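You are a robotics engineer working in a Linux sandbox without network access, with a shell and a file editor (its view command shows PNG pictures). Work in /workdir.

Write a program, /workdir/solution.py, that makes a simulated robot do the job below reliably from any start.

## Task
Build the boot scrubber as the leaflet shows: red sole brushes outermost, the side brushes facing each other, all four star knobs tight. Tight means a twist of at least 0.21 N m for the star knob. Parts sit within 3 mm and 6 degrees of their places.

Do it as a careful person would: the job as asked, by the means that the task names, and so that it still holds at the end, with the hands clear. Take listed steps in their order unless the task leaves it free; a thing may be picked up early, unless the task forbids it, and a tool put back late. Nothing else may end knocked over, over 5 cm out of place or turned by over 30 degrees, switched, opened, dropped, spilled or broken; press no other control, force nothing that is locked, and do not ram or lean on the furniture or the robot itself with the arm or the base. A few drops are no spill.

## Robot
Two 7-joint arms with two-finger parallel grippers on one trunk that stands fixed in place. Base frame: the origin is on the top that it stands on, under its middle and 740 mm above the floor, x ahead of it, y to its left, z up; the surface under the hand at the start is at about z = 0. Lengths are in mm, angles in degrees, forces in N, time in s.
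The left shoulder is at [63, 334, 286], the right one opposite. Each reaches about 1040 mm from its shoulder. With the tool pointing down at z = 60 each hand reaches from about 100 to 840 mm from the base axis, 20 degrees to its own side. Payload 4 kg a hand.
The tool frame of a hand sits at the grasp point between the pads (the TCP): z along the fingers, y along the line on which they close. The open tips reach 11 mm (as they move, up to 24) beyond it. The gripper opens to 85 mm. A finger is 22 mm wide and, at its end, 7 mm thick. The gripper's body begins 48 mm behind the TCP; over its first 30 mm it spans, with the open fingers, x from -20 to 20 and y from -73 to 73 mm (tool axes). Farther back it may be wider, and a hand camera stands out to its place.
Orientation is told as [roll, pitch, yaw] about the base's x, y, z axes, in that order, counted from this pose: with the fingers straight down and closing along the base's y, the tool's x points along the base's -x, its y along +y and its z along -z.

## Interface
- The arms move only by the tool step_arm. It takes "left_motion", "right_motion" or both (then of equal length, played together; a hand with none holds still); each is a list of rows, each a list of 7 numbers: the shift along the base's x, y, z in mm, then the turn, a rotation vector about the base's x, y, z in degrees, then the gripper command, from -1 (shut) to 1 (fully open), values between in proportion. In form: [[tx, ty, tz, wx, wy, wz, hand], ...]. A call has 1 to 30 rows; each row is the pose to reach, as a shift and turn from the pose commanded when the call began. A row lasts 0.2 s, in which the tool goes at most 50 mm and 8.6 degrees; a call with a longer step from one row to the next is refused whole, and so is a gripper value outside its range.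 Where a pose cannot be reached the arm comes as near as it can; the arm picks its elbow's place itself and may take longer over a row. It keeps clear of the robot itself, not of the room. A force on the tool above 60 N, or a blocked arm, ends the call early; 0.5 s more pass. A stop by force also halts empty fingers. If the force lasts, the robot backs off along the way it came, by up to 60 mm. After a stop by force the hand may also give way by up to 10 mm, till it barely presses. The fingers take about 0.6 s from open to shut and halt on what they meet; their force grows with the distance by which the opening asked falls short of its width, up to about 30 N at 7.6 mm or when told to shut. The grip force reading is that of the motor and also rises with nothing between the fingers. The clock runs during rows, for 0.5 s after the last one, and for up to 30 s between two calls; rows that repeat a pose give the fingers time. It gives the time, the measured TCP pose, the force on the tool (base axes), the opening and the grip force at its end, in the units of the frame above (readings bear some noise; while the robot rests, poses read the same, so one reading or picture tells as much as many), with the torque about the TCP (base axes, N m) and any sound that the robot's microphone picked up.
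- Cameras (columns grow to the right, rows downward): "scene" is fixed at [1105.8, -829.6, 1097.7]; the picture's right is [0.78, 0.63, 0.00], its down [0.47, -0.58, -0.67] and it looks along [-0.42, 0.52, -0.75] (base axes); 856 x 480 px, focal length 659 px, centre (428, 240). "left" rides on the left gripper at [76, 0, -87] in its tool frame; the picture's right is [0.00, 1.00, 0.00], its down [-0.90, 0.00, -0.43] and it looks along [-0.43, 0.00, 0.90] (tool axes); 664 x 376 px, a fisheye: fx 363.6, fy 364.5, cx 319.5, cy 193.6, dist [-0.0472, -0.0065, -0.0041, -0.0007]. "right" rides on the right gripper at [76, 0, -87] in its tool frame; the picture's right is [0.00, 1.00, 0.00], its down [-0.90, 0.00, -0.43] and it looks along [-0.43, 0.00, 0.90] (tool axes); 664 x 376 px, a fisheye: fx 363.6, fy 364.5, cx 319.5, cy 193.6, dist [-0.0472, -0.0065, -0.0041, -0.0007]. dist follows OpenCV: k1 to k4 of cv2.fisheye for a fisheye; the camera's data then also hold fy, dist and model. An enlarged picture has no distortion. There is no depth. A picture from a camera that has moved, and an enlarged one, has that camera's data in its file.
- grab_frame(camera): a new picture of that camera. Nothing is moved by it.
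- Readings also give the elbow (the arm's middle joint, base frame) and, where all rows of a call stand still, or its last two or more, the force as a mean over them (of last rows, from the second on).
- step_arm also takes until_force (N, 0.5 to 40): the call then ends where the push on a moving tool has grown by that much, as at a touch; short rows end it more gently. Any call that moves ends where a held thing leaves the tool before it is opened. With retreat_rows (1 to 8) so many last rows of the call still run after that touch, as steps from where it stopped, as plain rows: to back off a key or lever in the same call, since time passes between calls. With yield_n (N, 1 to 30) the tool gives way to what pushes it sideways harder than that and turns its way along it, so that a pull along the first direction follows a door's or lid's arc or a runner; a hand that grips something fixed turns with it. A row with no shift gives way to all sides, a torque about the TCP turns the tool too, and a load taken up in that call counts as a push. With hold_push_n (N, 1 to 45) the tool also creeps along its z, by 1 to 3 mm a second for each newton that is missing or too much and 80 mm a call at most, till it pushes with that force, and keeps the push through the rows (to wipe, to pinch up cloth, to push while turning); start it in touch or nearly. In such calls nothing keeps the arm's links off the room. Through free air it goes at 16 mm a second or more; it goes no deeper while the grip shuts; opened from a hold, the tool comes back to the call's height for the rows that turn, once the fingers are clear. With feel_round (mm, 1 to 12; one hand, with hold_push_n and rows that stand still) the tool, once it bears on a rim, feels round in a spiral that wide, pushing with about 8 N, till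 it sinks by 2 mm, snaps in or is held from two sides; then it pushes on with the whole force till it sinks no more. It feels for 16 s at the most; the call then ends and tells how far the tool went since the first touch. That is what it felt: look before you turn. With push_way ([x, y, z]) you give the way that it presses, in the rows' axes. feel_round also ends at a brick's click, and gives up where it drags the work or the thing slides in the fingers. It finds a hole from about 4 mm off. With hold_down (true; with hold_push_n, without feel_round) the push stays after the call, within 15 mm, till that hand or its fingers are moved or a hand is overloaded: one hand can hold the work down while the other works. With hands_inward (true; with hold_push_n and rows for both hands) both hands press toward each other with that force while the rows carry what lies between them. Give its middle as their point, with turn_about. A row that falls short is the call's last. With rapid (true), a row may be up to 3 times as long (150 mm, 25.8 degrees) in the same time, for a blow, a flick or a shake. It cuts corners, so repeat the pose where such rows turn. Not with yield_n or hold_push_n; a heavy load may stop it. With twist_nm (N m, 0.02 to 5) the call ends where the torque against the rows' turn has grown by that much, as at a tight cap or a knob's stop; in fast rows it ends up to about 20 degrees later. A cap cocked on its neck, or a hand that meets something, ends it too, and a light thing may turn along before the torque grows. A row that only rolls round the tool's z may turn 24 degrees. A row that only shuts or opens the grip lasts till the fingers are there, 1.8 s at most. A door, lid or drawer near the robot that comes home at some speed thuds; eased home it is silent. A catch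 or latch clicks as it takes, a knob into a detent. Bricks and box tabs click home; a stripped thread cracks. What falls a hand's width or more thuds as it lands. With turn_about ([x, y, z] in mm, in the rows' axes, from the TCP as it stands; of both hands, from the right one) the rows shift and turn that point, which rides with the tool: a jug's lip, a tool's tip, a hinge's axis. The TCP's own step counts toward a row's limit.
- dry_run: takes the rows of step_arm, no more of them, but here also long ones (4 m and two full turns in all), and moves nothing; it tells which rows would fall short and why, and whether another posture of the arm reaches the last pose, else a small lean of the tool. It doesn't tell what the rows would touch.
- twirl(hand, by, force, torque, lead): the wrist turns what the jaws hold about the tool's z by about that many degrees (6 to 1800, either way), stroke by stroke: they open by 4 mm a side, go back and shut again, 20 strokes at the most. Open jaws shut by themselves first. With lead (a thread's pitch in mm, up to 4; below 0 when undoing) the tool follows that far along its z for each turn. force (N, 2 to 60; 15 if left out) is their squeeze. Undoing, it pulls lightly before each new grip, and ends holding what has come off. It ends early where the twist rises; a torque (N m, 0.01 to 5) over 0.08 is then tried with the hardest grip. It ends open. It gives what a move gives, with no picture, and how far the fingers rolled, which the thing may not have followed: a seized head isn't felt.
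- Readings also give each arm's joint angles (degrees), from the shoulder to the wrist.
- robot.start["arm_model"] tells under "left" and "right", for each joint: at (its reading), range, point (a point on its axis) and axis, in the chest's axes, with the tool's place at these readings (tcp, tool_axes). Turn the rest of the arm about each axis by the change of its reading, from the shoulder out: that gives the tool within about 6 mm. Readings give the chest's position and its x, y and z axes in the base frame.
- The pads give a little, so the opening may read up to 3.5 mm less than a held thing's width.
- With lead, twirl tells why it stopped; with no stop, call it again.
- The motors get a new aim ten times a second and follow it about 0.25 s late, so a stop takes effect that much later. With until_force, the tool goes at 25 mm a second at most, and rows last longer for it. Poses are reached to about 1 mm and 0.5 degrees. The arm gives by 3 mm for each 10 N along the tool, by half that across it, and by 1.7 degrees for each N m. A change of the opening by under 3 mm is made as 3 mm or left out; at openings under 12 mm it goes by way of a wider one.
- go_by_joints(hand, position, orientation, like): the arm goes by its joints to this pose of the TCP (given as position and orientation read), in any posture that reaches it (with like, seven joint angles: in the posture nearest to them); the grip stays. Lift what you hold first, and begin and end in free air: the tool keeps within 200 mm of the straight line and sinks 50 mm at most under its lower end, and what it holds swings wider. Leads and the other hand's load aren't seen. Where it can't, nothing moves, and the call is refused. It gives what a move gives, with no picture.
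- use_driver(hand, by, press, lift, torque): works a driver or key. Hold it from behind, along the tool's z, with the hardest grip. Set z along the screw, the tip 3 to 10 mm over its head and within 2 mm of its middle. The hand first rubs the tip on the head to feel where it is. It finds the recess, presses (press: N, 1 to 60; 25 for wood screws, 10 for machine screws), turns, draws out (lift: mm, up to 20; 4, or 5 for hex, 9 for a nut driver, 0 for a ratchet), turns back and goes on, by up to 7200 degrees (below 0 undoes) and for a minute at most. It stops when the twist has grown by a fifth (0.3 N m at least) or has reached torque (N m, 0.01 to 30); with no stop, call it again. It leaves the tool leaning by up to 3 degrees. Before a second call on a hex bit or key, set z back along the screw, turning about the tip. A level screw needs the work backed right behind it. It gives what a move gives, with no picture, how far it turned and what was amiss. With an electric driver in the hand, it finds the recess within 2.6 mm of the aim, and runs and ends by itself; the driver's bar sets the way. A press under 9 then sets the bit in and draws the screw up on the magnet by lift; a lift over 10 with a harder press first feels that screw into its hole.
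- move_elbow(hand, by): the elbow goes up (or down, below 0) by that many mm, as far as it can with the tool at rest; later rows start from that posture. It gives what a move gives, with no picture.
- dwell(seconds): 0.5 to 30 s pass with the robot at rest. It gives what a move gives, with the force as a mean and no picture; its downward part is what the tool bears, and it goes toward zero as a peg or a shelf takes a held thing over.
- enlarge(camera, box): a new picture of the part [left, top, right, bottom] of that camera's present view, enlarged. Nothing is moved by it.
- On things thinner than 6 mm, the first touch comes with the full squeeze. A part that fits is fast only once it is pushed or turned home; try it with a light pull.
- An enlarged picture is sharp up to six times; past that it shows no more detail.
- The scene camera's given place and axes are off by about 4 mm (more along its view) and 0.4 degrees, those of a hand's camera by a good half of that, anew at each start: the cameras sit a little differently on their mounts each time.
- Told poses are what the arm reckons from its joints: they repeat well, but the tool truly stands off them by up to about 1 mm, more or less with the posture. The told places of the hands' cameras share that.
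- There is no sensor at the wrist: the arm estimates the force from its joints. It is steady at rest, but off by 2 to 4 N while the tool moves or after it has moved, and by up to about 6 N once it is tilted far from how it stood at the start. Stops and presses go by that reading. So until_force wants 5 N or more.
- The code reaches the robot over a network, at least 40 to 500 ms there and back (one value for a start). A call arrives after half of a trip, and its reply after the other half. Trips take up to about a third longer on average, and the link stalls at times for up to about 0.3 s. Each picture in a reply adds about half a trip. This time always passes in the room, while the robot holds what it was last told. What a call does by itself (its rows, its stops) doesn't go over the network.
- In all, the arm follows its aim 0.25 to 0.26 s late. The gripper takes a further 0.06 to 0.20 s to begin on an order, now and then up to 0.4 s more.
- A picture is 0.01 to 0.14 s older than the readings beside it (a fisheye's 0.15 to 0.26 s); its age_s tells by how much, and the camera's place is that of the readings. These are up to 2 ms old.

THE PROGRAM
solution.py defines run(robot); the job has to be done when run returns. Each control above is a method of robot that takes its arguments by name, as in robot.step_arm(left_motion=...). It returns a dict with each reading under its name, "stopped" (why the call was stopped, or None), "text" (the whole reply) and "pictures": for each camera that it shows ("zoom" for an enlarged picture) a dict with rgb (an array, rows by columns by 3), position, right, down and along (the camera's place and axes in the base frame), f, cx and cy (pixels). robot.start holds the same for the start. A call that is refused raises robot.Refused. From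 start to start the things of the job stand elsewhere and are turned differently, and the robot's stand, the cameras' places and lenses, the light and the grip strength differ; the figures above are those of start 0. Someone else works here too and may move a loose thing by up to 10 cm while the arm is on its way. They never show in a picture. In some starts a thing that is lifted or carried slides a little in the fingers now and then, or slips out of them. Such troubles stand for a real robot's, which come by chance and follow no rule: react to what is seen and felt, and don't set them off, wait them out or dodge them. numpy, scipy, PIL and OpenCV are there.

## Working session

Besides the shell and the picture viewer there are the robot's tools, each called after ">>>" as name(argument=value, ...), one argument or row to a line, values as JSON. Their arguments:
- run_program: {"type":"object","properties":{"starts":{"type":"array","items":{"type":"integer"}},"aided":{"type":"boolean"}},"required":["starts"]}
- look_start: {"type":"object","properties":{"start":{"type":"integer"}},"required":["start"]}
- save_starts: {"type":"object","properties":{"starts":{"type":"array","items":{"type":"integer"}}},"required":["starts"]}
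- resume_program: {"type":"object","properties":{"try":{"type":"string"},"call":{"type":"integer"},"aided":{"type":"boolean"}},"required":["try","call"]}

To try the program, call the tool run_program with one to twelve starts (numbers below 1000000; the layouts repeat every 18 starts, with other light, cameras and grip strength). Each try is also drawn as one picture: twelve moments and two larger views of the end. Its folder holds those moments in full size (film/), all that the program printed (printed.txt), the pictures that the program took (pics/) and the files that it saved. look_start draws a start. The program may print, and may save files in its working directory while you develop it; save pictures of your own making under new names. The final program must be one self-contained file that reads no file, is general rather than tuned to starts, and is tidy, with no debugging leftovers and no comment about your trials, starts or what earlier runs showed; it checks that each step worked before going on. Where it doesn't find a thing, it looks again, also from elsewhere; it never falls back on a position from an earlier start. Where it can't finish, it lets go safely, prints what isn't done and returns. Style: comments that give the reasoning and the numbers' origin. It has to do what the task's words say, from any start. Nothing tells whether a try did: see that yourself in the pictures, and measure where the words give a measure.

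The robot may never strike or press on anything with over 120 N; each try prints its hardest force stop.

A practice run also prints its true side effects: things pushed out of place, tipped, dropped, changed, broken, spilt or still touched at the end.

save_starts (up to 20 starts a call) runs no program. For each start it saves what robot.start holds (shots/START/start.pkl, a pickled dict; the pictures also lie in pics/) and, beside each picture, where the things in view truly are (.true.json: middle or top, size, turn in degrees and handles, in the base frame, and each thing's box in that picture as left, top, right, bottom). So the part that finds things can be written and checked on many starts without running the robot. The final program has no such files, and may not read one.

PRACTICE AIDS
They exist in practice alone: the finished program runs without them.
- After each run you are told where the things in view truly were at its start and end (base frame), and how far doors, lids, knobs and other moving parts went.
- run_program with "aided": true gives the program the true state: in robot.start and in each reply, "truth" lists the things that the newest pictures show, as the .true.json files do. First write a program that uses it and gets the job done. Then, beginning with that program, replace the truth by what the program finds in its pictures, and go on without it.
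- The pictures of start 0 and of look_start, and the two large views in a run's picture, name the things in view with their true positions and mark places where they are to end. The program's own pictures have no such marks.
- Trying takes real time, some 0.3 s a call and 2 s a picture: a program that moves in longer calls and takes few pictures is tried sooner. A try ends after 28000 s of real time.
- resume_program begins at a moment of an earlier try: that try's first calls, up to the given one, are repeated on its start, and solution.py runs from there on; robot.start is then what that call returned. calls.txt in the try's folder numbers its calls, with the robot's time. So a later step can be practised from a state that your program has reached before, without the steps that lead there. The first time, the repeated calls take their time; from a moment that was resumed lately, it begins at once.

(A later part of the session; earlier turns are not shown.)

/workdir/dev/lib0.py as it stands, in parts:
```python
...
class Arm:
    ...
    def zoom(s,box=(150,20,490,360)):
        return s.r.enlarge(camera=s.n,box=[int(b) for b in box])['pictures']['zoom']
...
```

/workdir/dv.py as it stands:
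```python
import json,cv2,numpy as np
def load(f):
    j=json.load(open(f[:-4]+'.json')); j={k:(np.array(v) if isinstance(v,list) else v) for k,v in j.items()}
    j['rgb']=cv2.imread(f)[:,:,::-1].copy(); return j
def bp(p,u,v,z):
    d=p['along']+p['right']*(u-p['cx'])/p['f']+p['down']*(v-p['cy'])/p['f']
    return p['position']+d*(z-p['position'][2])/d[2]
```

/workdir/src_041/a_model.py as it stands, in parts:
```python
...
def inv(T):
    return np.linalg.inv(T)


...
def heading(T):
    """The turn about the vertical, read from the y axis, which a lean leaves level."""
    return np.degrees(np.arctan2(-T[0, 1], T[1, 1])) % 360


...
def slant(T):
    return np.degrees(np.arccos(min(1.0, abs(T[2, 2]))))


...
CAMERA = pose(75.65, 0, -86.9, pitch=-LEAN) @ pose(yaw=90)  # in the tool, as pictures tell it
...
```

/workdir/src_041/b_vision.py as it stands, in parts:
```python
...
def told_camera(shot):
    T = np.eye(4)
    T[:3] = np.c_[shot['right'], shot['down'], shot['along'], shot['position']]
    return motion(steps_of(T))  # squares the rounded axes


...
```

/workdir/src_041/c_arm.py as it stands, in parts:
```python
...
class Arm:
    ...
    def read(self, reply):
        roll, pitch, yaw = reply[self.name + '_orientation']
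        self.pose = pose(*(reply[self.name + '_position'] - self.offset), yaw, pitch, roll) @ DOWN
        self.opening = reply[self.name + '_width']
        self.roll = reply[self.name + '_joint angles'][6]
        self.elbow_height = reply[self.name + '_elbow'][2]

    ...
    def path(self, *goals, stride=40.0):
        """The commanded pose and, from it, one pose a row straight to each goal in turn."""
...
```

>>> run_program(
  starts=[124,125,126,127,128,129,130,131,132,133,134,135],
)

```text
start 124: the program ran to its end; ended at 2271 s after 831 calls; force stops 0; side effects: none; picture: runs/041_start124/film.png
truly, at the start (base frame, mm): scrubber plate middle [513.0, -9.0, 53.0], turned 85.0 degrees; red sole brush middle [561.0, -311.0, 24.0], turned 87.0 degrees; black sole brush middle [619.0, -314.0, 24.0], turned 87.0 degrees; black sole brush middle [445.0, -305.0, 24.0], turned 87.0 degrees; red sole brush middle [503.0, -308.0, 24.0], turned 87.0 degrees; scraper bar middle [389.0, -305.0, 27.0], turned 87.0 degrees; clamp bar middle [616.0, 265.0, 17.0], turned 91.0 degrees; side brush middle [486.0, 263.0, 23.0], turned 91.0 degrees; scraper bar middle [349.0, -303.0, 27.0], turned 87.0 degrees; clamp bar middle [562.0, 264.0, 17.0], turned 91.0 degrees; side brush middle [386.0, 261.0, 23.0], turned 91.0 degrees; spacer sleeve middle [604.0, -463.0, 20.0], turned 87.0 degrees; spacer sleeve middle [534.0, -460.0, 20.0], turned 87.0 degrees; spacer sleeve middle [464.0, -456.0, 20.0], turned 87.0 degrees; spacer sleeve middle [394.0, -453.0, 20.0], turned 87.0 degrees; star knob middle [603.0, 423.0, 14.0], turned 91.0 degrees
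truly, at the end (base frame, mm): scrubber plate middle [513.0, -9.0, 53.0], turned 85.0 degrees; red sole brush middle [445.0, -2.0, 28.0], turned 85.0 degrees; black sole brush middle [491.0, -6.0, 28.0], turned 85.0 degrees; black sole brush middle [537.0, -10.0, 28.0], turned 85.0 degrees; red sole brush middle [582.0, -15.0, 28.0], turned 85.0 degrees; scraper bar middle [636.0, -19.0, 31.0], turned 85.0 degrees; clamp bar middle [506.0, -102.0, 27.0], turned 175.0 degrees; side brush middle [506.0, -85.0, 79.0], turned -5.0 degrees; scraper bar middle [391.0, 3.0, 31.0], turned 85.0 degrees; clamp bar middle [521.0, 83.0, 27.0], turned 175.0 degrees; side brush middle [520.0, 68.0, 79.0], turned 175.0 degrees; spacer sleeve middle [621.0, 75.0, 46.0], turned 39.0 degrees; spacer sleeve middle [422.0, 92.0, 46.0], turned 53.0 degrees; spacer sleeve middle [605.0, -110.0, 46.0], turned 25.0 degrees; spacer sleeve middle [406.0, -93.0, 46.0], turned 38.0 degrees; star knob middle [406.0, -93.0, 106.0], turned -93.0 degrees
Part 6 of 18: the scraper bar doesn't go in.
The boot scrubber is built.

start 125: the program ran to its end; ended at 1852 s after 783 calls; force stops 0; side effects: none; picture: runs/041_start125/film.png
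truly, at the start (base frame, mm): scrubber plate middle [576.0, -8.0, 53.0], turned 86.0 degrees; red sole brush middle [653.0, -287.0, 24.0], turned 90.0 degrees; black sole brush middle [711.0, -287.0, 24.0], turned 90.0 degrees; black sole brush middle [537.0, -288.0, 24.0], turned 90.0 degrees; red sole brush middle [595.0, -288.0, 24.0], turned 90.0 degrees; scraper bar middle [481.0, -292.0, 27.0], turned 90.0 degrees; clamp bar middle [719.0, 274.0, 17.0], turned 92.0 degrees; side brush middle [589.0, 269.0, 23.0], turned 92.0 degrees; scraper bar middle [441.0, -292.0, 27.0], turned 90.0 degrees; clamp bar middle [665.0, 272.0, 17.0], turned 92.0 degrees; side brush middle [489.0, 265.0, 23.0], turned 92.0 degrees; spacer sleeve middle [705.0, -437.0, 20.0], turned 90.0 degrees; spacer sleeve middle [635.0, -437.0, 20.0], turned 90.0 degrees; spacer sleeve middle [565.0, -438.0, 20.0], turned 90.0 degrees; spacer sleeve middle [495.0, -439.0, 20.0], turned 90.0 degrees; star knob middle [702.0, 432.0, 14.0], turned 92.0 degrees
truly, at the end (base frame, mm): scrubber plate middle [576.0, -9.0, 53.0], turned 86.0 degrees; red sole brush middle [507.0, -4.0, 28.0], turned 86.0 degrees; black sole brush middle [553.0, -6.0, 28.0], turned 86.0 degrees; black sole brush middle [599.0, -10.0, 28.0], turned 86.0 degrees; red sole brush middle [644.0, -14.0, 28.0], turned 86.0 degrees; scraper bar middle [699.0, -17.0, 31.0], turned 86.0 degrees; clamp bar middle [582.0, 83.0, 27.0], turned 176.0 degrees; side brush middle [581.0, 68.0, 79.0], turned 176.0 degrees; scraper bar middle [453.0, 1.0, 31.0], turned 86.0 degrees; clamp bar middle [570.0, -102.0, 27.0], turned 176.0 degrees; side brush middle [571.0, -85.0, 79.0], turned -4.0 degrees; spacer sleeve middle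 [482.0, 91.0, 46.0], turned 52.0 degrees; spacer sleeve middle [682.0, 76.0, 46.0], turned 42.0 degrees; spacer sleeve middle [669.0, -108.0, 46.0], turned 27.0 degrees; spacer sleeve middle [470.0, -95.0, 46.0], turned 53.0 degrees; star knob middle [682.0, 77.0, 106.0], turned -172.0 degrees
The boot scrubber is built.

start 126: the program ran to its end; ended at 1880 s after 778 calls; force stops 0; side effects: none; picture: runs/041_start126/film.png
truly, at the start (base frame, mm): scrubber plate middle [537.0, -67.0, 53.0], turned 91.0 degrees; red sole brush middle [588.0, -330.0, 24.0], turned 91.0 degrees; black sole brush middle [646.0, -330.0, 24.0], turned 91.0 degrees; black sole brush middle [472.0, -331.0, 24.0], turned 91.0 degrees; red sole brush middle [530.0, -331.0, 24.0], turned 91.0 degrees; scraper bar middle [416.0, -335.0, 27.0], turned 91.0 degrees; clamp bar middle [658.0, 210.0, 17.0], turned 90.0 degrees; side brush middle [528.0, 210.0, 23.0], turned 90.0 degrees; scraper bar middle [376.0, -335.0, 27.0], turned 91.0 degrees; clamp bar middle [604.0, 210.0, 17.0], turned 90.0 degrees; side brush middle [428.0, 210.0, 23.0], turned 90.0 degrees; spacer sleeve middle [641.0, -480.0, 20.0], turned 91.0 degrees; spacer sleeve middle [571.0, -480.0, 20.0], turned 91.0 degrees; spacer sleeve middle [501.0, -481.0, 20.0], turned 91.0 degrees; spacer sleeve middle [431.0, -482.0, 20.0], turned 91.0 degrees; star knob middle [648.0, 368.0, 14.0], turned 90.0 degrees
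truly, at the end (base frame, mm): scrubber plate middle [538.0, -67.0, 53.0], turned 91.0 degrees; red sole brush middle [469.0, -67.0, 28.0], turned 91.0 degrees; black sole brush middle [515.0, -66.0, 28.0], turned 91.0 degrees; black sole brush middle [561.0, -66.0, 28.0], turned 91.0 degrees; red sole brush middle [607.0, -65.0, 28.0], turned 91.0 degrees; scraper bar middle [415.0, -68.0, 31.0], turned 91.0 degrees; clamp bar middle [537.0, 26.0, 27.0], turned -180.0 degrees; side brush middle [538.0, -143.0, 79.0], turned 1.0 degrees; scraper bar middle [661.0, -65.0, 31.0], turned 91.0 degrees; clamp bar middle [539.0, -160.0, 27.0], turned -179.0 degrees; side brush middle [537.0, 10.0, 79.0], turned -179.0 degrees; spacer sleeve middle [439.0, -161.0, 46.0], turned 24.0 degrees; spacer sleeve middle [639.0, -158.0, 46.0], turned -4.0 degrees; spacer sleeve middle [436.0, 25.0, 46.0], turned 43.0 degrees; spacer sleeve middle [636.0, 27.0, 46.0], turned 32.0 degrees; star knob middle [439.0, -161.0, 106.0], turned -89.0 degrees
The boot scrubber is built.

start 127: the program ran to its end; ended at 1956 s after 737 calls; force stops 0; side effects: none; picture: runs/041_start127/film.png
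truly, at the start (base frame, mm): scrubber plate middle [496.0, -5.0, 53.0], turned 92.0 degrees; red sole brush middle [539.0, -280.0, 24.0], turned 89.0 degrees; black sole brush middle [597.0, -280.0, 24.0], turned 89.0 degrees; black sole brush middle [423.0, -278.0, 24.0], turned 89.0 degrees; red sole brush middle [481.0, -279.0, 24.0], turned 89.0 degrees; scraper bar middle [367.0, -280.0, 27.0], turned 89.0 degrees; clamp bar middle [608.0, 260.0, 17.0], turned 90.0 degrees; side brush middle [478.0, 260.0, 23.0], turned 90.0 degrees; scraper bar middle [327.0, -280.0, 27.0], turned 89.0 degrees; clamp bar middle [554.0, 260.0, 17.0], turned 90.0 degrees; side brush middle [378.0, 260.0, 23.0], turned 90.0 degrees; spacer sleeve middle [588.0, -430.0, 20.0], turned 89.0 degrees; spacer sleeve middle [518.0, -429.0, 20.0], turned 89.0 degrees; spacer sleeve middle [448.0, -428.0, 20.0], turned 89.0 degrees; spacer sleeve middle [378.0, -427.0, 20.0], turned 89.0 degrees; star knob middle [598.0, 418.0, 14.0], turned 90.0 degrees
truly, at the end (base frame, mm): scrubber plate middle [496.0, -5.0, 53.0], turned 92.0 degrees; red sole brush middle [427.0, -6.0, 28.0], turned 92.0 degrees; black sole brush middle [519.0, -3.0, 28.0], turned 92.0 degrees; black sole brush middle [474.0, -5.0, 28.0], turned 92.0 degrees; red sole brush middle [565.0, -2.0, 28.0], turned 92.0 degrees; scraper bar middle [372.0, -8.0, 31.0], turned 92.0 degrees; clamp bar middle [492.0, 87.0, 27.0], turned -178.0 degrees; side brush middle [493.0, 72.0, 79.0], turned -178.0 degrees; scraper bar middle [619.0, 0.0, 31.0], turned 92.0 degrees; clamp bar middle [500.0, -98.0, 27.0], turned -178.0 degrees; side brush middle [498.0, -81.0, 79.0], turned 2.0 degrees; spacer sleeve middle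 [599.0, -94.0, 46.0], turned 20.0 degrees; spacer sleeve middle [392.0, 85.0, 46.0], turned 47.0 degrees; spacer sleeve middle [593.0, 92.0, 46.0], turned 34.0 degrees; spacer sleeve middle [399.0, -100.0, 46.0], turned 31.0 degrees; star knob middle [599.0, -94.0, 106.0], turned -129.0 degrees
The boot scrubber is built.

start 128: the program ran to its end; ended at 3252 s after 1828 calls; force stops 0; side effects: none; picture: runs/041_start128/film.png
truly, at the start (base frame, mm): scrubber plate middle [615.0, -12.0, 53.0], turned 92.0 degrees; red sole brush middle [662.0, -310.0, 24.0], turned 86.0 degrees; black sole brush middle [720.0, -314.0, 24.0], turned 86.0 degrees; black sole brush middle [546.0, -302.0, 24.0], turned 86.0 degrees; red sole brush middle [604.0, -306.0, 24.0], turned 86.0 degrees; scraper bar middle [490.0, -301.0, 27.0], turned 86.0 degrees; clamp bar middle [711.0, 288.0, 17.0], turned 93.0 degrees; side brush middle [581.0, 281.0, 23.0], turned 93.0 degrees; scraper bar middle [450.0, -298.0, 27.0], turned 86.0 degrees; clamp bar middle [657.0, 285.0, 17.0], turned 93.0 degrees; side brush middle [482.0, 275.0, 23.0], turned 93.0 degrees; spacer sleeve middle [702.0, -463.0, 20.0], turned 86.0 degrees; spacer sleeve middle [632.0, -458.0, 20.0], turned 86.0 degrees; spacer sleeve middle [563.0, -454.0, 20.0], turned 86.0 degrees; spacer sleeve middle [493.0, -449.0, 20.0], turned 86.0 degrees; star knob middle [692.0, 446.0, 14.0], turned 93.0 degrees
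truly, at the end (base frame, mm): scrubber plate middle [615.0, -12.0, 53.0], turned 92.0 degrees; red sole brush middle [546.0, -13.0, 28.0], turned 92.0 degrees; black sole brush middle [638.0, -10.0, 28.0], turned 92.0 degrees; black sole brush middle [593.0, -11.0, 28.0], turned 92.0 degrees; red sole brush middle [685.0, -8.0, 28.0], turned 92.0 degrees; scraper bar middle [579.0, -309.0, 8.0], turned 87.0 degrees; clamp bar middle [711.0, 288.0, 17.0], turned 93.0 degrees; side brush middle [581.0, 281.0, 23.0], turned 93.0 degrees; scraper bar middle [551.0, -304.0, 27.0], turned 85.0 degrees; clamp bar middle [657.0, 285.0, 17.0], turned 93.0 degrees; side brush middle [482.0, 275.0, 23.0], turned 93.0 degrees; spacer sleeve middle [705.0, -463.0, 20.0], turned 86.0 degrees; spacer sleeve middle [635.0, -458.0, 20.0], turned 86.0 degrees; spacer sleeve middle [565.0, -453.0, 20.0], turned 86.0 degrees; spacer sleeve middle [495.0, -448.0, 20.0], turned 86.0 degrees; star knob middle [692.0, 446.0, 14.0], turned 93.0 degrees
Part 5 of 18: no scraper bar is to be had.
Part 5 of 18: the right hand ended 1 mm short (stopped in row 4 (right hand): the held thing left the tool; the commanded pose is now the measured one).
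Part 6 of 18: the scraper bar doesn't go in.
Part 6 of 18: no scraper bar is to be had.
Part 6 of 18: no scraper bar is to be had.
Part 6 of 18: no scraper bar is to be had.
Part 6 of 18: no scraper bar is to be had.
Part 6 of 18: no scraper bar is to be had.
Part 6 of 18: no scraper bar is to be had.
Part 6 of 18: no scraper bar is to be had.
Part 6 of 18: no scraper bar is to be had.
Part 6 of 18: no scraper bar is to be had.
Stopped: the scraper bar couldn't be fitted.
Not done: scraper bar, clamp bar, clamp bar, spacer sleeve, spacer sleeve, spacer sleeve, spacer sleeve, side brush, side brush, star knob, star knob, star knob, star knob.

start 129: the program ran to its end; ended at 2079 s after 846 calls; force stops 0; side effects: none; picture: runs/041_start129/film.png
truly, at the start (base frame, mm): scrubber plate middle [570.0, 40.0, 53.0], turned 91.0 degrees; red sole brush middle [607.0, -259.0, 24.0], turned 89.0 degrees; black sole brush middle [665.0, -260.0, 24.0], turned 89.0 degrees; black sole brush middle [491.0, -257.0, 24.0], turned 89.0 degrees; red sole brush middle [549.0, -258.0, 24.0], turned 89.0 degrees; scraper bar middle [435.0, -259.0, 27.0], turned 89.0 degrees; clamp bar middle [670.0, 336.0, 17.0], turned 91.0 degrees; side brush middle [540.0, 334.0, 23.0], turned 91.0 degrees; scraper bar middle [395.0, -258.0, 27.0], turned 89.0 degrees; clamp bar middle [616.0, 335.0, 17.0], turned 91.0 degrees; side brush middle [440.0, 333.0, 23.0], turned 91.0 degrees; spacer sleeve middle [655.0, -410.0, 20.0], turned 89.0 degrees; spacer sleeve middle [585.0, -409.0, 20.0], turned 89.0 degrees; spacer sleeve middle [515.0, -407.0, 20.0], turned 89.0 degrees; spacer sleeve middle [445.0, -406.0, 20.0], turned 89.0 degrees; star knob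 middle [657.0, 494.0, 14.0], turned 91.0 degrees
truly, at the end (base frame, mm): scrubber plate middle [570.0, 40.0, 53.0], turned 91.0 degrees; red sole brush middle [501.0, 40.0, 28.0], turned 91.0 degrees; black sole brush middle [547.0, 40.0, 28.0], turned 91.0 degrees; black sole brush middle [593.0, 41.0, 28.0], turned 91.0 degrees; red sole brush middle [639.0, 41.0, 28.0], turned 91.0 degrees; scraper bar middle [692.0, 41.0, 31.0], turned 91.0 degrees; clamp bar middle [569.0, 132.0, 27.0], turned -180.0 degrees; side brush middle [571.0, -37.0, 79.0], turned 1.0 degrees; scraper bar middle [447.0, 39.0, 31.0], turned 91.0 degrees; clamp bar middle [572.0, -54.0, 27.0], turned -180.0 degrees; side brush middle [569.0, 117.0, 79.0], turned -179.0 degrees; spacer sleeve middle [669.0, 134.0, 46.0], turned 34.0 degrees; spacer sleeve middle [469.0, 132.0, 46.0], turned 46.0 degrees; spacer sleeve middle [671.0, -52.0, 46.0], turned 22.0 degrees; spacer sleeve middle [471.0, -54.0, 46.0], turned 30.0 degrees; star knob middle [671.0, -52.0, 106.0], turned 156.0 degrees
The boot scrubber is built.

start 130: the program ran to its end; ended at 2157 s after 798 calls; force stops 0; side effects: none; picture: runs/041_start130/film.png
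truly, at the start (base frame, mm): scrubber plate middle [491.0, -10.0, 53.0], turned 95.0 degrees; red sole brush middle [541.0, -283.0, 24.0], turned 91.0 degrees; black sole brush middle [599.0, -282.0, 24.0], turned 91.0 degrees; black sole brush middle [425.0, -285.0, 24.0], turned 91.0 degrees; red sole brush middle [483.0, -284.0, 24.0], turned 91.0 degrees; scraper bar middle [369.0, -289.0, 27.0], turned 91.0 degrees; clamp bar middle [618.0, 275.0, 17.0], turned 90.0 degrees; side brush middle [488.0, 274.0, 23.0], turned 90.0 degrees; scraper bar middle [329.0, -290.0, 27.0], turned 91.0 degrees; clamp bar middle [564.0, 274.0, 17.0], turned 90.0 degrees; side brush middle [388.0, 273.0, 23.0], turned 90.0 degrees; spacer sleeve middle [594.0, -432.0, 20.0], turned 91.0 degrees; spacer sleeve middle [524.0, -434.0, 20.0], turned 91.0 degrees; spacer sleeve middle [454.0, -435.0, 20.0], turned 91.0 degrees; spacer sleeve middle [384.0, -436.0, 20.0], turned 91.0 degrees; star knob middle [606.0, 432.0, 14.0], turned 90.0 degrees
truly, at the end (base frame, mm): scrubber plate middle [491.0, -10.0, 53.0], turned 95.0 degrees; red sole brush middle [559.0, -4.0, 28.0], turned 95.0 degrees; black sole brush middle [514.0, -8.0, 28.0], turned 95.0 degrees; black sole brush middle [468.0, -12.0, 28.0], turned 95.0 degrees; red sole brush middle [422.0, -15.0, 28.0], turned 95.0 degrees; scraper bar middle [613.0, 1.0, 31.0], turned 95.0 degrees; clamp bar middle [482.0, 82.0, 27.0], turned -175.0 degrees; side brush middle [497.0, -86.0, 79.0], turned 5.0 degrees; scraper bar middle [368.0, -20.0, 31.0], turned 95.0 degrees; clamp bar middle [499.0, -103.0, 27.0], turned -176.0 degrees; side brush middle [484.0, 66.0, 79.0], turned -175.0 degrees; spacer sleeve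 middle [383.0, 74.0, 46.0], turned 45.0 degrees; spacer sleeve middle [582.0, 90.0, 46.0], turned 21.0 degrees; spacer sleeve middle [598.0, -94.0, 46.0], turned 17.0 degrees; spacer sleeve middle [399.0, -111.0, 46.0], turned 26.0 degrees; star knob middle [399.0, -112.0, 106.0], turned -140.0 degrees
Part 7 of 18: the left hand ended 181 mm short (stopped in row 4 (left hand): the held thing left the tool; the commanded pose is now the measured one).
The boot scrubber is built.

start 131: the program ran to its end; ended at 2116 s after 809 calls; force stops 0; side effects: none; picture: runs/041_start131/film.png
truly, at the start (base frame, mm): scrubber plate middle [458.0, 45.0, 53.0], turned 90.0 degrees; red sole brush middle [563.0, -236.0, 24.0], turned 88.0 degrees; black sole brush middle [621.0, -238.0, 24.0], turned 88.0 degrees; black sole brush middle [447.0, -233.0, 24.0], turned 88.0 degrees; red sole brush middle [505.0, -235.0, 24.0], turned 88.0 degrees; scraper bar middle [391.0, -235.0, 27.0], turned 88.0 degrees; clamp bar middle [608.0, 310.0, 17.0], turned 90.0 degrees; side brush middle [478.0, 310.0, 23.0], turned 90.0 degrees; scraper bar middle [351.0, -234.0, 27.0], turned 88.0 degrees; clamp bar middle [554.0, 310.0, 17.0], turned 90.0 degrees; side brush middle [378.0, 310.0, 23.0], turned 90.0 degrees; spacer sleeve middle [610.0, -388.0, 20.0], turned 88.0 degrees; spacer sleeve middle [540.0, -386.0, 20.0], turned 88.0 degrees; spacer sleeve middle [470.0, -384.0, 20.0], turned 88.0 degrees; spacer sleeve middle [400.0, -382.0, 20.0], turned 88.0 degrees; star knob middle [598.0, 468.0, 14.0], turned 90.0 degrees
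truly, at the end (base frame, mm): scrubber plate middle [458.0, 45.0, 53.0], turned 90.0 degrees; red sole brush middle [389.0, 46.0, 28.0], turned 90.0 degrees; black sole brush middle [435.0, 45.0, 28.0], turned 90.0 degrees; black sole brush middle [481.0, 46.0, 28.0], turned 90.0 degrees; red sole brush middle [527.0, 45.0, 28.0], turned 90.0 degrees; scraper bar middle [335.0, 46.0, 31.0], turned 90.0 degrees; clamp bar middle [458.0, -49.0, 27.0], turned 180.0 degrees; side brush middle [458.0, -31.0, 79.0], turned 0.0 degrees; scraper bar middle [581.0, 44.0, 31.0], turned 90.0 degrees; clamp bar middle [458.0, 138.0, 27.0], turned 180.0 degrees; side brush middle [458.0, 122.0, 79.0], turned 180.0 degrees; spacer sleeve middle [357.0, 138.0, 46.0], turned 55.0 degrees; spacer sleeve middle [557.0, 137.0, 46.0], turned 41.0 degrees; spacer sleeve middle [558.0, -48.0, 46.0], turned 22.0 degrees; spacer sleeve middle [358.0, -48.0, 46.0], turned 41.0 degrees; star knob middle [358.0, -48.0, 106.0], turned -111.0 degrees
The boot scrubber is built.

start 132: the program ran to its end; ended at 1998 s after 763 calls; force stops 0; side effects: none; picture: runs/041_start132/film.png
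truly, at the start (base frame, mm): scrubber plate middle [465.0, -6.0, 53.0], turned 86.0 degrees; red sole brush middle [552.0, -284.0, 24.0], turned 94.0 degrees; black sole brush middle [609.0, -280.0, 24.0], turned 94.0 degrees; black sole brush middle [436.0, -291.0, 24.0], turned 94.0 degrees; red sole brush middle [494.0, -287.0, 24.0], turned 94.0 degrees; scraper bar middle [380.0, -298.0, 27.0], turned 94.0 degrees; clamp bar middle [614.0, 263.0, 17.0], turned 88.0 degrees; side brush middle [484.0, 267.0, 23.0], turned 88.0 degrees; scraper bar middle [340.0, -301.0, 27.0], turned 94.0 degrees; clamp bar middle [560.0, 265.0, 17.0], turned 88.0 degrees; side brush middle [384.0, 270.0, 23.0], turned 88.0 degrees; spacer sleeve middle [612.0, -430.0, 20.0], turned 94.0 degrees; spacer sleeve middle [542.0, -435.0, 20.0], turned 94.0 degrees; spacer sleeve middle [473.0, -439.0, 20.0], turned 94.0 degrees; spacer sleeve middle [403.0, -444.0, 20.0], turned 94.0 degrees; star knob middle [609.0, 421.0, 14.0], turned 88.0 degrees
truly, at the end (base frame, mm): scrubber plate middle [465.0, -6.0, 53.0], turned 86.0 degrees; red sole brush middle [396.0, 0.0, 28.0], turned 85.0 degrees; black sole brush middle [443.0, -4.0, 28.0], turned 86.0 degrees; black sole brush middle [488.0, -8.0, 28.0], turned 86.0 degrees; red sole brush middle [534.0, -12.0, 28.0], turned 86.0 degrees; scraper bar middle [342.0, 4.0, 31.0], turned 86.0 degrees; clamp bar middle [472.0, 86.0, 27.0], turned 175.0 degrees; side brush middle [471.0, 70.0, 79.0], turned 176.0 degrees; scraper bar middle [588.0, -15.0, 31.0], turned 85.0 degrees; clamp bar middle [458.0, -99.0, 27.0], turned 175.0 degrees; side brush middle [460.0, -82.0, 79.0], turned -4.0 degrees; spacer sleeve middle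 [358.0, -92.0, 46.0], turned 52.0 degrees; spacer sleeve middle [572.0, 79.0, 46.0], turned 51.0 degrees; spacer sleeve middle [373.0, 94.0, 46.0], turned 65.0 degrees; spacer sleeve middle [558.0, -106.0, 46.0], turned 36.0 degrees; star knob middle [358.0, -91.0, 106.0], turned -103.0 degrees
The boot scrubber is built.

start 133: the program ran to its end; ended at 1846 s after 776 calls; force stops 0; side effects: none; picture: runs/041_start133/film.png
truly, at the start (base frame, mm): scrubber plate middle [516.0, -10.0, 53.0], turned 84.0 degrees; red sole brush middle [564.0, -290.0, 24.0], turned 91.0 degrees; black sole brush middle [622.0, -290.0, 24.0], turned 91.0 degrees; black sole brush middle [448.0, -292.0, 24.0], turned 91.0 degrees; red sole brush middle [506.0, -291.0, 24.0], turned 91.0 degrees; scraper bar middle [392.0, -296.0, 27.0], turned 91.0 degrees; clamp bar middle [619.0, 282.0, 17.0], turned 91.0 degrees; side brush middle [489.0, 279.0, 23.0], turned 91.0 degrees; scraper bar middle [352.0, -297.0, 27.0], turned 91.0 degrees; clamp bar middle [565.0, 280.0, 17.0], turned 91.0 degrees; side brush middle [389.0, 277.0, 23.0], turned 91.0 degrees; spacer sleeve middle [618.0, -440.0, 20.0], turned 91.0 degrees; spacer sleeve middle [548.0, -441.0, 20.0], turned 91.0 degrees; spacer sleeve middle [478.0, -442.0, 20.0], turned 91.0 degrees; spacer sleeve middle [408.0, -443.0, 20.0], turned 91.0 degrees; star knob middle [606.0, 439.0, 14.0], turned 91.0 degrees
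truly, at the end (base frame, mm): scrubber plate middle [516.0, -10.0, 53.0], turned 84.0 degrees; red sole brush middle [448.0, -3.0, 28.0], turned 84.0 degrees; black sole brush middle [494.0, -7.0, 28.0], turned 85.0 degrees; black sole brush middle [540.0, -12.0, 28.0], turned 84.0 degrees; red sole brush middle [585.0, -16.0, 28.0], turned 84.0 degrees; scraper bar middle [394.0, 3.0, 31.0], turned 84.0 degrees; clamp bar middle [525.0, 82.0, 27.0], turned 174.0 degrees; side brush middle [509.0, -86.0, 79.0], turned -6.0 degrees; scraper bar middle [639.0, -22.0, 31.0], turned 84.0 degrees; clamp bar middle [508.0, -103.0, 27.0], turned 174.0 degrees; side brush middle [524.0, 67.0, 79.0], turned 174.0 degrees; spacer sleeve middle [607.0, -113.0, 46.0], turned 31.0 degrees; spacer sleeve middle [426.0, 92.0, 46.0], turned 58.0 degrees; spacer sleeve middle [625.0, 72.0, 46.0], turned 44.0 degrees; spacer sleeve middle [408.0, -93.0, 46.0], turned 44.0 degrees; star knob middle [426.0, 92.0, 106.0], turned -69.0 degrees
The boot scrubber is built.

start 134: the program ran to its end; ended at 2006 s after 775 calls; force stops 0; side effects: none; picture: runs/041_start134/film.png
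truly, at the start (base frame, mm): scrubber plate middle [513.0, -13.0, 53.0], turned -92.0 degrees; red sole brush middle [550.0, -285.0, 24.0], turned 88.0 degrees; black sole brush middle [608.0, -288.0, 24.0], turned 88.0 degrees; black sole brush middle [434.0, -281.0, 24.0], turned 88.0 degrees; red sole brush middle [492.0, -283.0, 24.0], turned 88.0 degrees; scraper bar middle [378.0, -282.0, 27.0], turned 88.0 degrees; clamp bar middle [608.0, 260.0, 17.0], turned 90.0 degrees; side brush middle [478.0, 260.0, 23.0], turned 90.0 degrees; scraper bar middle [338.0, -280.0, 27.0], turned 88.0 degrees; clamp bar middle [554.0, 260.0, 17.0], turned 90.0 degrees; side brush middle [378.0, 260.0, 23.0], turned 90.0 degrees; spacer sleeve middle [595.0, -437.0, 20.0], turned 88.0 degrees; spacer sleeve middle [525.0, -434.0, 20.0], turned 88.0 degrees; spacer sleeve middle [455.0, -432.0, 20.0], turned 88.0 degrees; spacer sleeve middle [385.0, -429.0, 20.0], turned 88.0 degrees; star knob middle [598.0, 418.0, 14.0], turned 90.0 degrees
truly, at the end (base frame, mm): scrubber plate middle [513.0, -13.0, 53.0], turned -92.0 degrees; red sole brush middle [445.0, -11.0, 28.0], turned 88.0 degrees; black sole brush middle [490.0, -12.0, 28.0], turned 88.0 degrees; black sole brush middle [537.0, -14.0, 28.0], turned 88.0 degrees; red sole brush middle [582.0, -15.0, 28.0], turned 88.0 degrees; scraper bar middle [636.0, -16.0, 31.0], turned 88.0 degrees; clamp bar middle [516.0, 79.0, 27.0], turned 178.0 degrees; side brush middle [512.0, -89.0, 79.0], turned -2.0 degrees; scraper bar middle [391.0, -9.0, 31.0], turned 88.0 degrees; clamp bar middle [511.0, -106.0, 27.0], turned 178.0 degrees; side brush middle [516.0, 64.0, 79.0], turned 178.0 degrees; spacer sleeve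 middle [616.0, 76.0, 46.0], turned 35.0 degrees; spacer sleeve middle [416.0, 83.0, 46.0], turned 48.0 degrees; spacer sleeve middle [611.0, -108.0, 46.0], turned 21.0 degrees; spacer sleeve middle [411.0, -102.0, 46.0], turned 32.0 degrees; star knob middle [411.0, -103.0, 106.0], turned -97.0 degrees
The boot scrubber is built.

start 135: the program ran to its end; ended at 1844 s after 767 calls; force stops 0; side effects: none; picture: runs/041_start135/film.png
truly, at the start (base frame, mm): scrubber plate middle [466.0, -17.0, 53.0], turned 88.0 degrees; red sole brush middle [552.0, -286.0, 24.0], turned 92.0 degrees; black sole brush middle [610.0, -284.0, 24.0], turned 92.0 degrees; black sole brush middle [436.0, -291.0, 24.0], turned 92.0 degrees; red sole brush middle [494.0, -288.0, 24.0], turned 92.0 degrees; scraper bar middle [380.0, -296.0, 27.0], turned 92.0 degrees; clamp bar middle [611.0, 284.0, 17.0], turned 95.0 degrees; side brush middle [481.0, 273.0, 23.0], turned 95.0 degrees; scraper bar middle [340.0, -298.0, 27.0], turned 92.0 degrees; clamp bar middle [557.0, 279.0, 17.0], turned 95.0 degrees; side brush middle [381.0, 264.0, 23.0], turned 95.0 degrees; spacer sleeve middle [609.0, -434.0, 20.0], turned 92.0 degrees; spacer sleeve middle [539.0, -437.0, 20.0], turned 92.0 degrees; spacer sleeve middle [469.0, -440.0, 20.0], turned 92.0 degrees; spacer sleeve middle [399.0, -442.0, 20.0], turned 92.0 degrees; star knob middle [587.0, 440.0, 14.0], turned 95.0 degrees
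truly, at the end (base frame, mm): scrubber plate middle [466.0, -17.0, 53.0], turned 88.0 degrees; red sole brush middle [397.0, -15.0, 28.0], turned 88.0 degrees; black sole brush middle [443.0, -16.0, 28.0], turned 88.0 degrees; black sole brush middle [489.0, -18.0, 28.0], turned 88.0 degrees; red sole brush middle [535.0, -19.0, 28.0], turned 88.0 degrees; scraper bar middle [588.0, -21.0, 31.0], turned 88.0 degrees; clamp bar middle [468.0, 76.0, 27.0], turned 178.0 degrees; side brush middle [462.0, -93.0, 79.0], turned -1.0 degrees; scraper bar middle [343.0, -12.0, 31.0], turned 88.0 degrees; clamp bar middle [463.0, -110.0, 27.0], turned 178.0 degrees; side brush middle [468.0, 60.0, 79.0], turned 178.0 degrees; spacer sleeve middle [369.0, 80.0, 46.0], turned 59.0 degrees; spacer sleeve middle [569.0, 72.0, 46.0], turned 46.0 degrees; spacer sleeve middle [563.0, -113.0, 46.0], turned 29.0 degrees; spacer sleeve middle [363.0, -106.0, 46.0], turned 44.0 degrees; star knob middle [363.0, -107.0, 106.0], turned -102.0 degrees
The boot scrubber is built.
```

View /workdir/runs/041_start128/film.png

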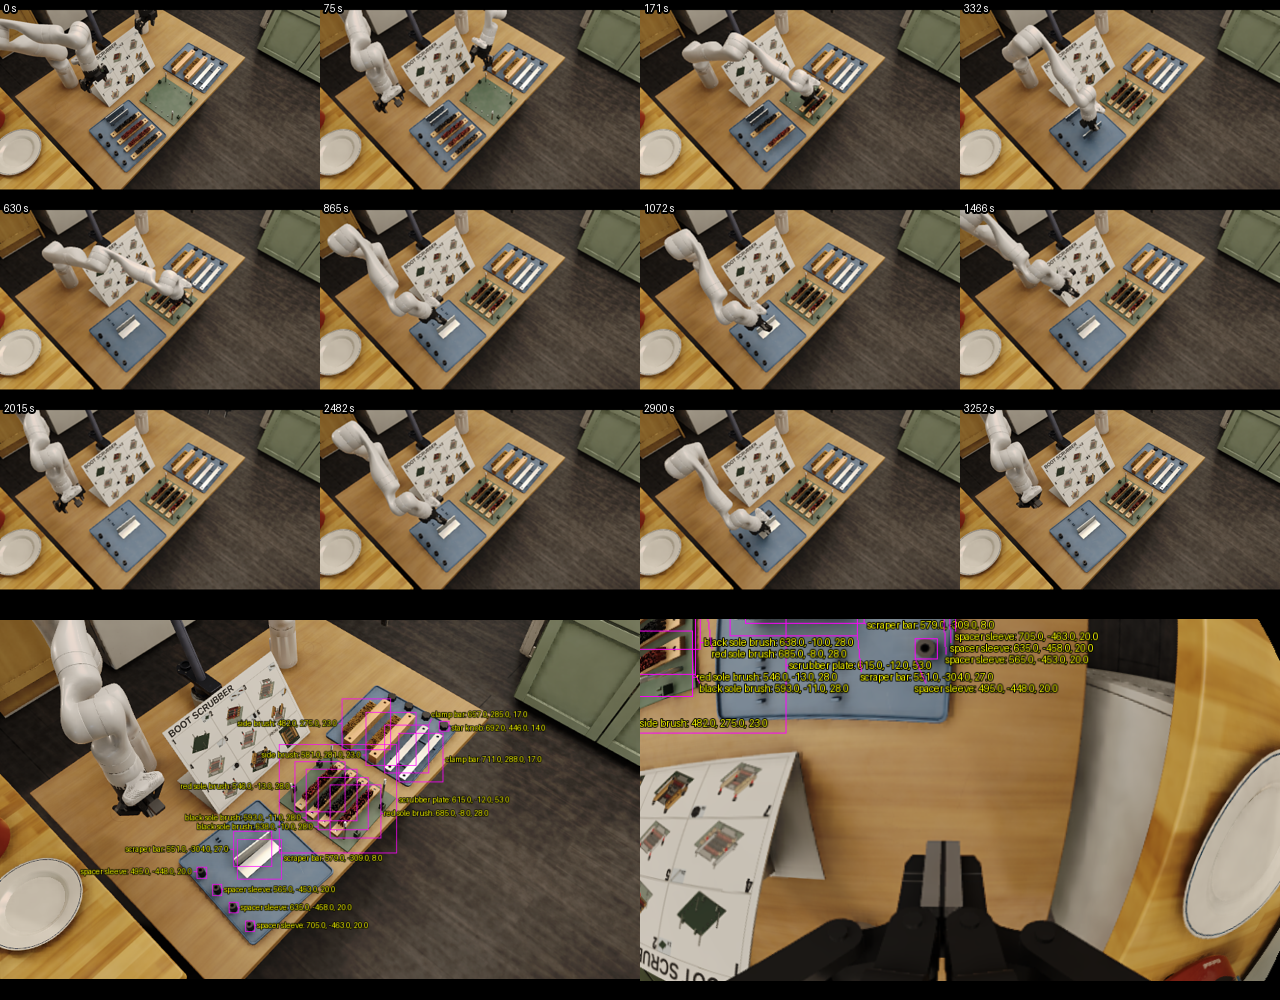

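```bash
cd /workdir && ls runs/041_start128/pics/*zoom.png | wc -l && python3 - <<'E'
exec(open('/workdir/dev/off.py').read())
files=sorted(glob.glob('/workdir/runs/041_start128/pics/*zoom.png'),key=lambda f:int(os.path.basename(f).split('_')[0]))
for f in files:
    n=int(os.path.basename(f).split('_')[0])
    if 140<n<760:
        s=load(f);h=told_camera(s)@inv(CAMERA);print(n,'(%d,%d,%d y%d)'%(*h[:3,3],heading(h)),end='; ')
E
```

```text
391
144 (639,-40,142 y269); 147 (548,-331,137 y269); 150 (548,-297,86 y265); 154 (547,-298,33 y265); 158 (617,-12,189 y271); 162 (593,-6,66 y271); 165 (593,-6,40 y271); 167 (594,-6,38 y271); 173 (593,-42,142 y269); 176 (663,-340,139 y269); 179 (664,-305,86 y265); 183 (663,-306,33 y265); 187 (616,-11,189 y271); 190 (548,-7,67 y271); 194 (547,-8,40 y271); 196 (547,-8,39 y271); 201 (548,-44,142 y270); 205 (492,-331,167 y269); 208 (491,-301,125 y265); 211 (490,-301,66 y265); 221 (605,-338,168 y269); 224 (605,-307,125 y266); 228 (604,-307,66 y265); 238 (604,-337,168 y270); 241 (606,-307,126 y265); 244 (605,-307,66 y265); 254 (605,-337,167 y269); 257 (606,-307,125 y265); 261 (605,-308,67 y265); 270 (605,-337,167 y269); 273 (451,-329,167 y269); 277 (451,-299,126 y265); 280 (451,-298,66 y265); 290 (547,-334,167 y269); 293 (548,-304,125 y265); 296 (548,-304,66 y265); 306 (547,-334,167 y269); 309 (547,-304,125 y265); 312 (546,-303,66 y265); 322 (547,-334,167 y269); 325 (548,-304,124 y265); 328 (548,-303,66 y265); 338 (547,-334,167 y269); 341 (547,-305,125 y264); 344 (546,-304,66 y265); 354 (547,-334,168 y270); 357 (548,-304,125 y265); 360 (547,-302,67 y265); 370 (547,-333,168 y270); 373 (547,-304,125 y265); 376 (547,-304,66 y265); 386 (628,-381,309 y270); 389 (579,-338,130 y269); 392 (578,-340,193 y269); 402 (596,-341,128 y270); 405 (578,-339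,128 y270); 408 (577,-340,194 y270); 417 (595,-340,129 y269); 421 (578,-339,129 y269); 424 (578,-339,193 y269); 432 (596,-340,127 y270); 435 (578,-340,128 y270); 438 (578,-340,193 y270); 447 (596,-340,127 y269); 450 (578,-339,128 y269); 453 (578,-340,193 y269); 462 (616,-41,269 y270); 466 (729,-40,171 y269); 469 (694,-26,176 y270); 472 (627,-381,310 y269); 475 (549,-333,168 y269); 478 (548,-304,126 y265); 481 (548,-303,66 y264); 491 (547,-334,168 y270); 494 (547,-304,125 y265); 497 (546,-302,66 y265); 506 (547,-334,167 y269); 509 (547,-305,125 y265); 513 (547,-303,67 y265); 522 (547,-334,168 y269); 525 (547,-303,125 y265); 528 (547,-303,67 y265); 538 (547,-334,168 y269); 541 (548,-304,125 y265); 544 (548,-304,66 y265); 553 (547,-334,167 y270); 556 (548,-304,125 y265); 559 (548,-303,66 y265); 566 (616,-41,269 y269); 569 (730,-40,172 y269); 572 (694,-25,176 y270); 575 (627,-380,309 y269); 578 (550,-335,169 y269); 581 (549,-309,108 y265); 584 (549,-310,48 y265); 588 (617,-11,189 y272); 591 (494,-19,92 y271); 595 (494,-19,76 y271); 607 (616,-40,267 y270); 610 (493,-45,173 y269); 613 (494,-12,176 y269); 616 (628,-380,309 y269); 620 (551,-334,168 y270); 623 (422,-258,190 y270); 630 (605,359,309 y90); 637 (616,-40,309 y269); 642 (613,-514,310 y269); 645 (552,-335,169 y270); 648 (422,-258,192 y270); 655 (600,500,309 y90); 662 (477,-346,309 y269); 670 (456,314,309 y90); 673 (380,114,166 y89); 681 (628,-381,310 y269); 684 (579,-339,131 y269); 687 (578,-340,193 y269); 697 (596,-341,128 y270); 700 (578,-339,128 y270); 703 (578,-340,193 y270); 712 (596,-340,129 y269); 715 (579,-339,128 y269); 718 (578,-340,194 y270); 728 (596,-341,128 y270); 731 (578,-339,128 y270); 734 (578,-339,193 y270); 742 (597,-341,127 y270); 745 (578,-340,128 y269); 748 (578,-339,194 y270); 756 (616,-40,268 y269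); 759 (494,-45,171 y270); 
```

```bash
cd /workdir && cat > dev/seq.py <<'E'
exec(open('/workdir/dev/off.py').read())
files=sorted(glob.glob(f'/workdir/runs/{sys.argv[1]}/pics/*zoom.png'),key=lambda f:int(os.path.basename(f).split('_')[0]))
for f in files:
    n=int(os.path.basename(f).split('_')[0])
    if int(sys.argv[2])<n<int(sys.argv[3]):
        s=load(f);h=told_camera(s)@inv(CAMERA);print(n,'(%d,%d,%d y%d l%d)'%(*h[:3,3],heading(h),slant(h)),end='; ')
print()
E
python3 dev/seq.py 027_start110 150 270; cat runs/027_start110/printed.txt; python3 dev/seq.py 041_start128 60 135; cat > /tmp/m.py <<'E'
import sys,cv2,glob,numpy as np
d=sys.argv[1];ims=[]
for n in sys.argv[4:]:
    im=cv2.imread(glob.glob(f'/workdir/runs/{d}/pics/{int(n):03d}_zoom.png')[0]);s=float(sys.argv[3]);im=cv2.resize(im,None,fx=s,fy=s,interpolation=cv2.INTER_AREA);cv2.putText(im,n,(5,22),0,.8,(0,255,255),2);ims.append(im)
c=int(sys.argv[2])
while len(ims)%c: ims.append(0*ims[0])
cv2.imwrite('/workdir/pics/a.png',np.vstack([np.hstack(ims[j:j+c]) for j in range(0,len(ims),c)]))
E
cp /tmp/m.py dev/m.py; python3 dev/m.py 041_start128 3 0.66 205 270 306 466 569 572
```

```text
153 (719,-310,33 y265 l25); 158 (614,-13,188 y271 l25); 161 (591,-8,65 y271 l25); 164 (591,-7,39 y271 l26); 166 (591,-7,37 y271 l25); 172 (591,-43,140 y269 l25); 175 (661,-341,137 y269 l25); 179 (661,-306,86 y265 l25); 182 (662,-306,33 y265 l25); 187 (614,-13,188 y271 l25); 190 (545,-8,65 y271 l25); 193 (545,-9,39 y271 l26); 195 (545,-9,37 y271 l25); 201 (545,-44,141 y269 l25); 204 (449,-331,167 y269 l25); 213 (450,-290,107 y85 l32); 216 (451,-289,49 y86 l32); 222 (613,13,183 y91 l33); 225 (735,1,92 y92 l32); 228 (736,0,66 y92 l32); 231 (737,0,53 y92 l32); 241 (732,-39,171 y270 l25); 244 (489,-331,167 y269 l25); 247 (488,-305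,108 y265 l25); 250 (488,-306,48 y265 l25); 257 (614,-10,188 y272 l25); 260 (492,-20,90 y272 l25); 263 (491,-20,66 y271 l25); 265 (491,-20,52 y271 l25); 
The boot scrubber is built.
63 (581,-110,219 y179 l25); 67 (584,87,219 y180 l25); 70 (638,0,215 y179 l0); 75 (614,32,215 y269 l0); 84 (626,-382,309 y269 l25); 88 (606,-335,138 y270 l25); 91 (605,-302,86 y265 l25); 95 (605,-302,33 y265 l25); 100 (614,-12,188 y271 l25); 103 (685,-4,66 y271 l24); 106 (686,-4,42 y271 l25); 109 (685,-4,38 y271 l25); 115 (686,-39,143 y270 l25); 118 (722,-344,138 y269 l25); 121 (721,-310,86 y265 l25); 125 (721,-310,33 y265 l25); 129 (617,-11,189 y271 l25); 133 (639,-4,66 y271 l24); 
```

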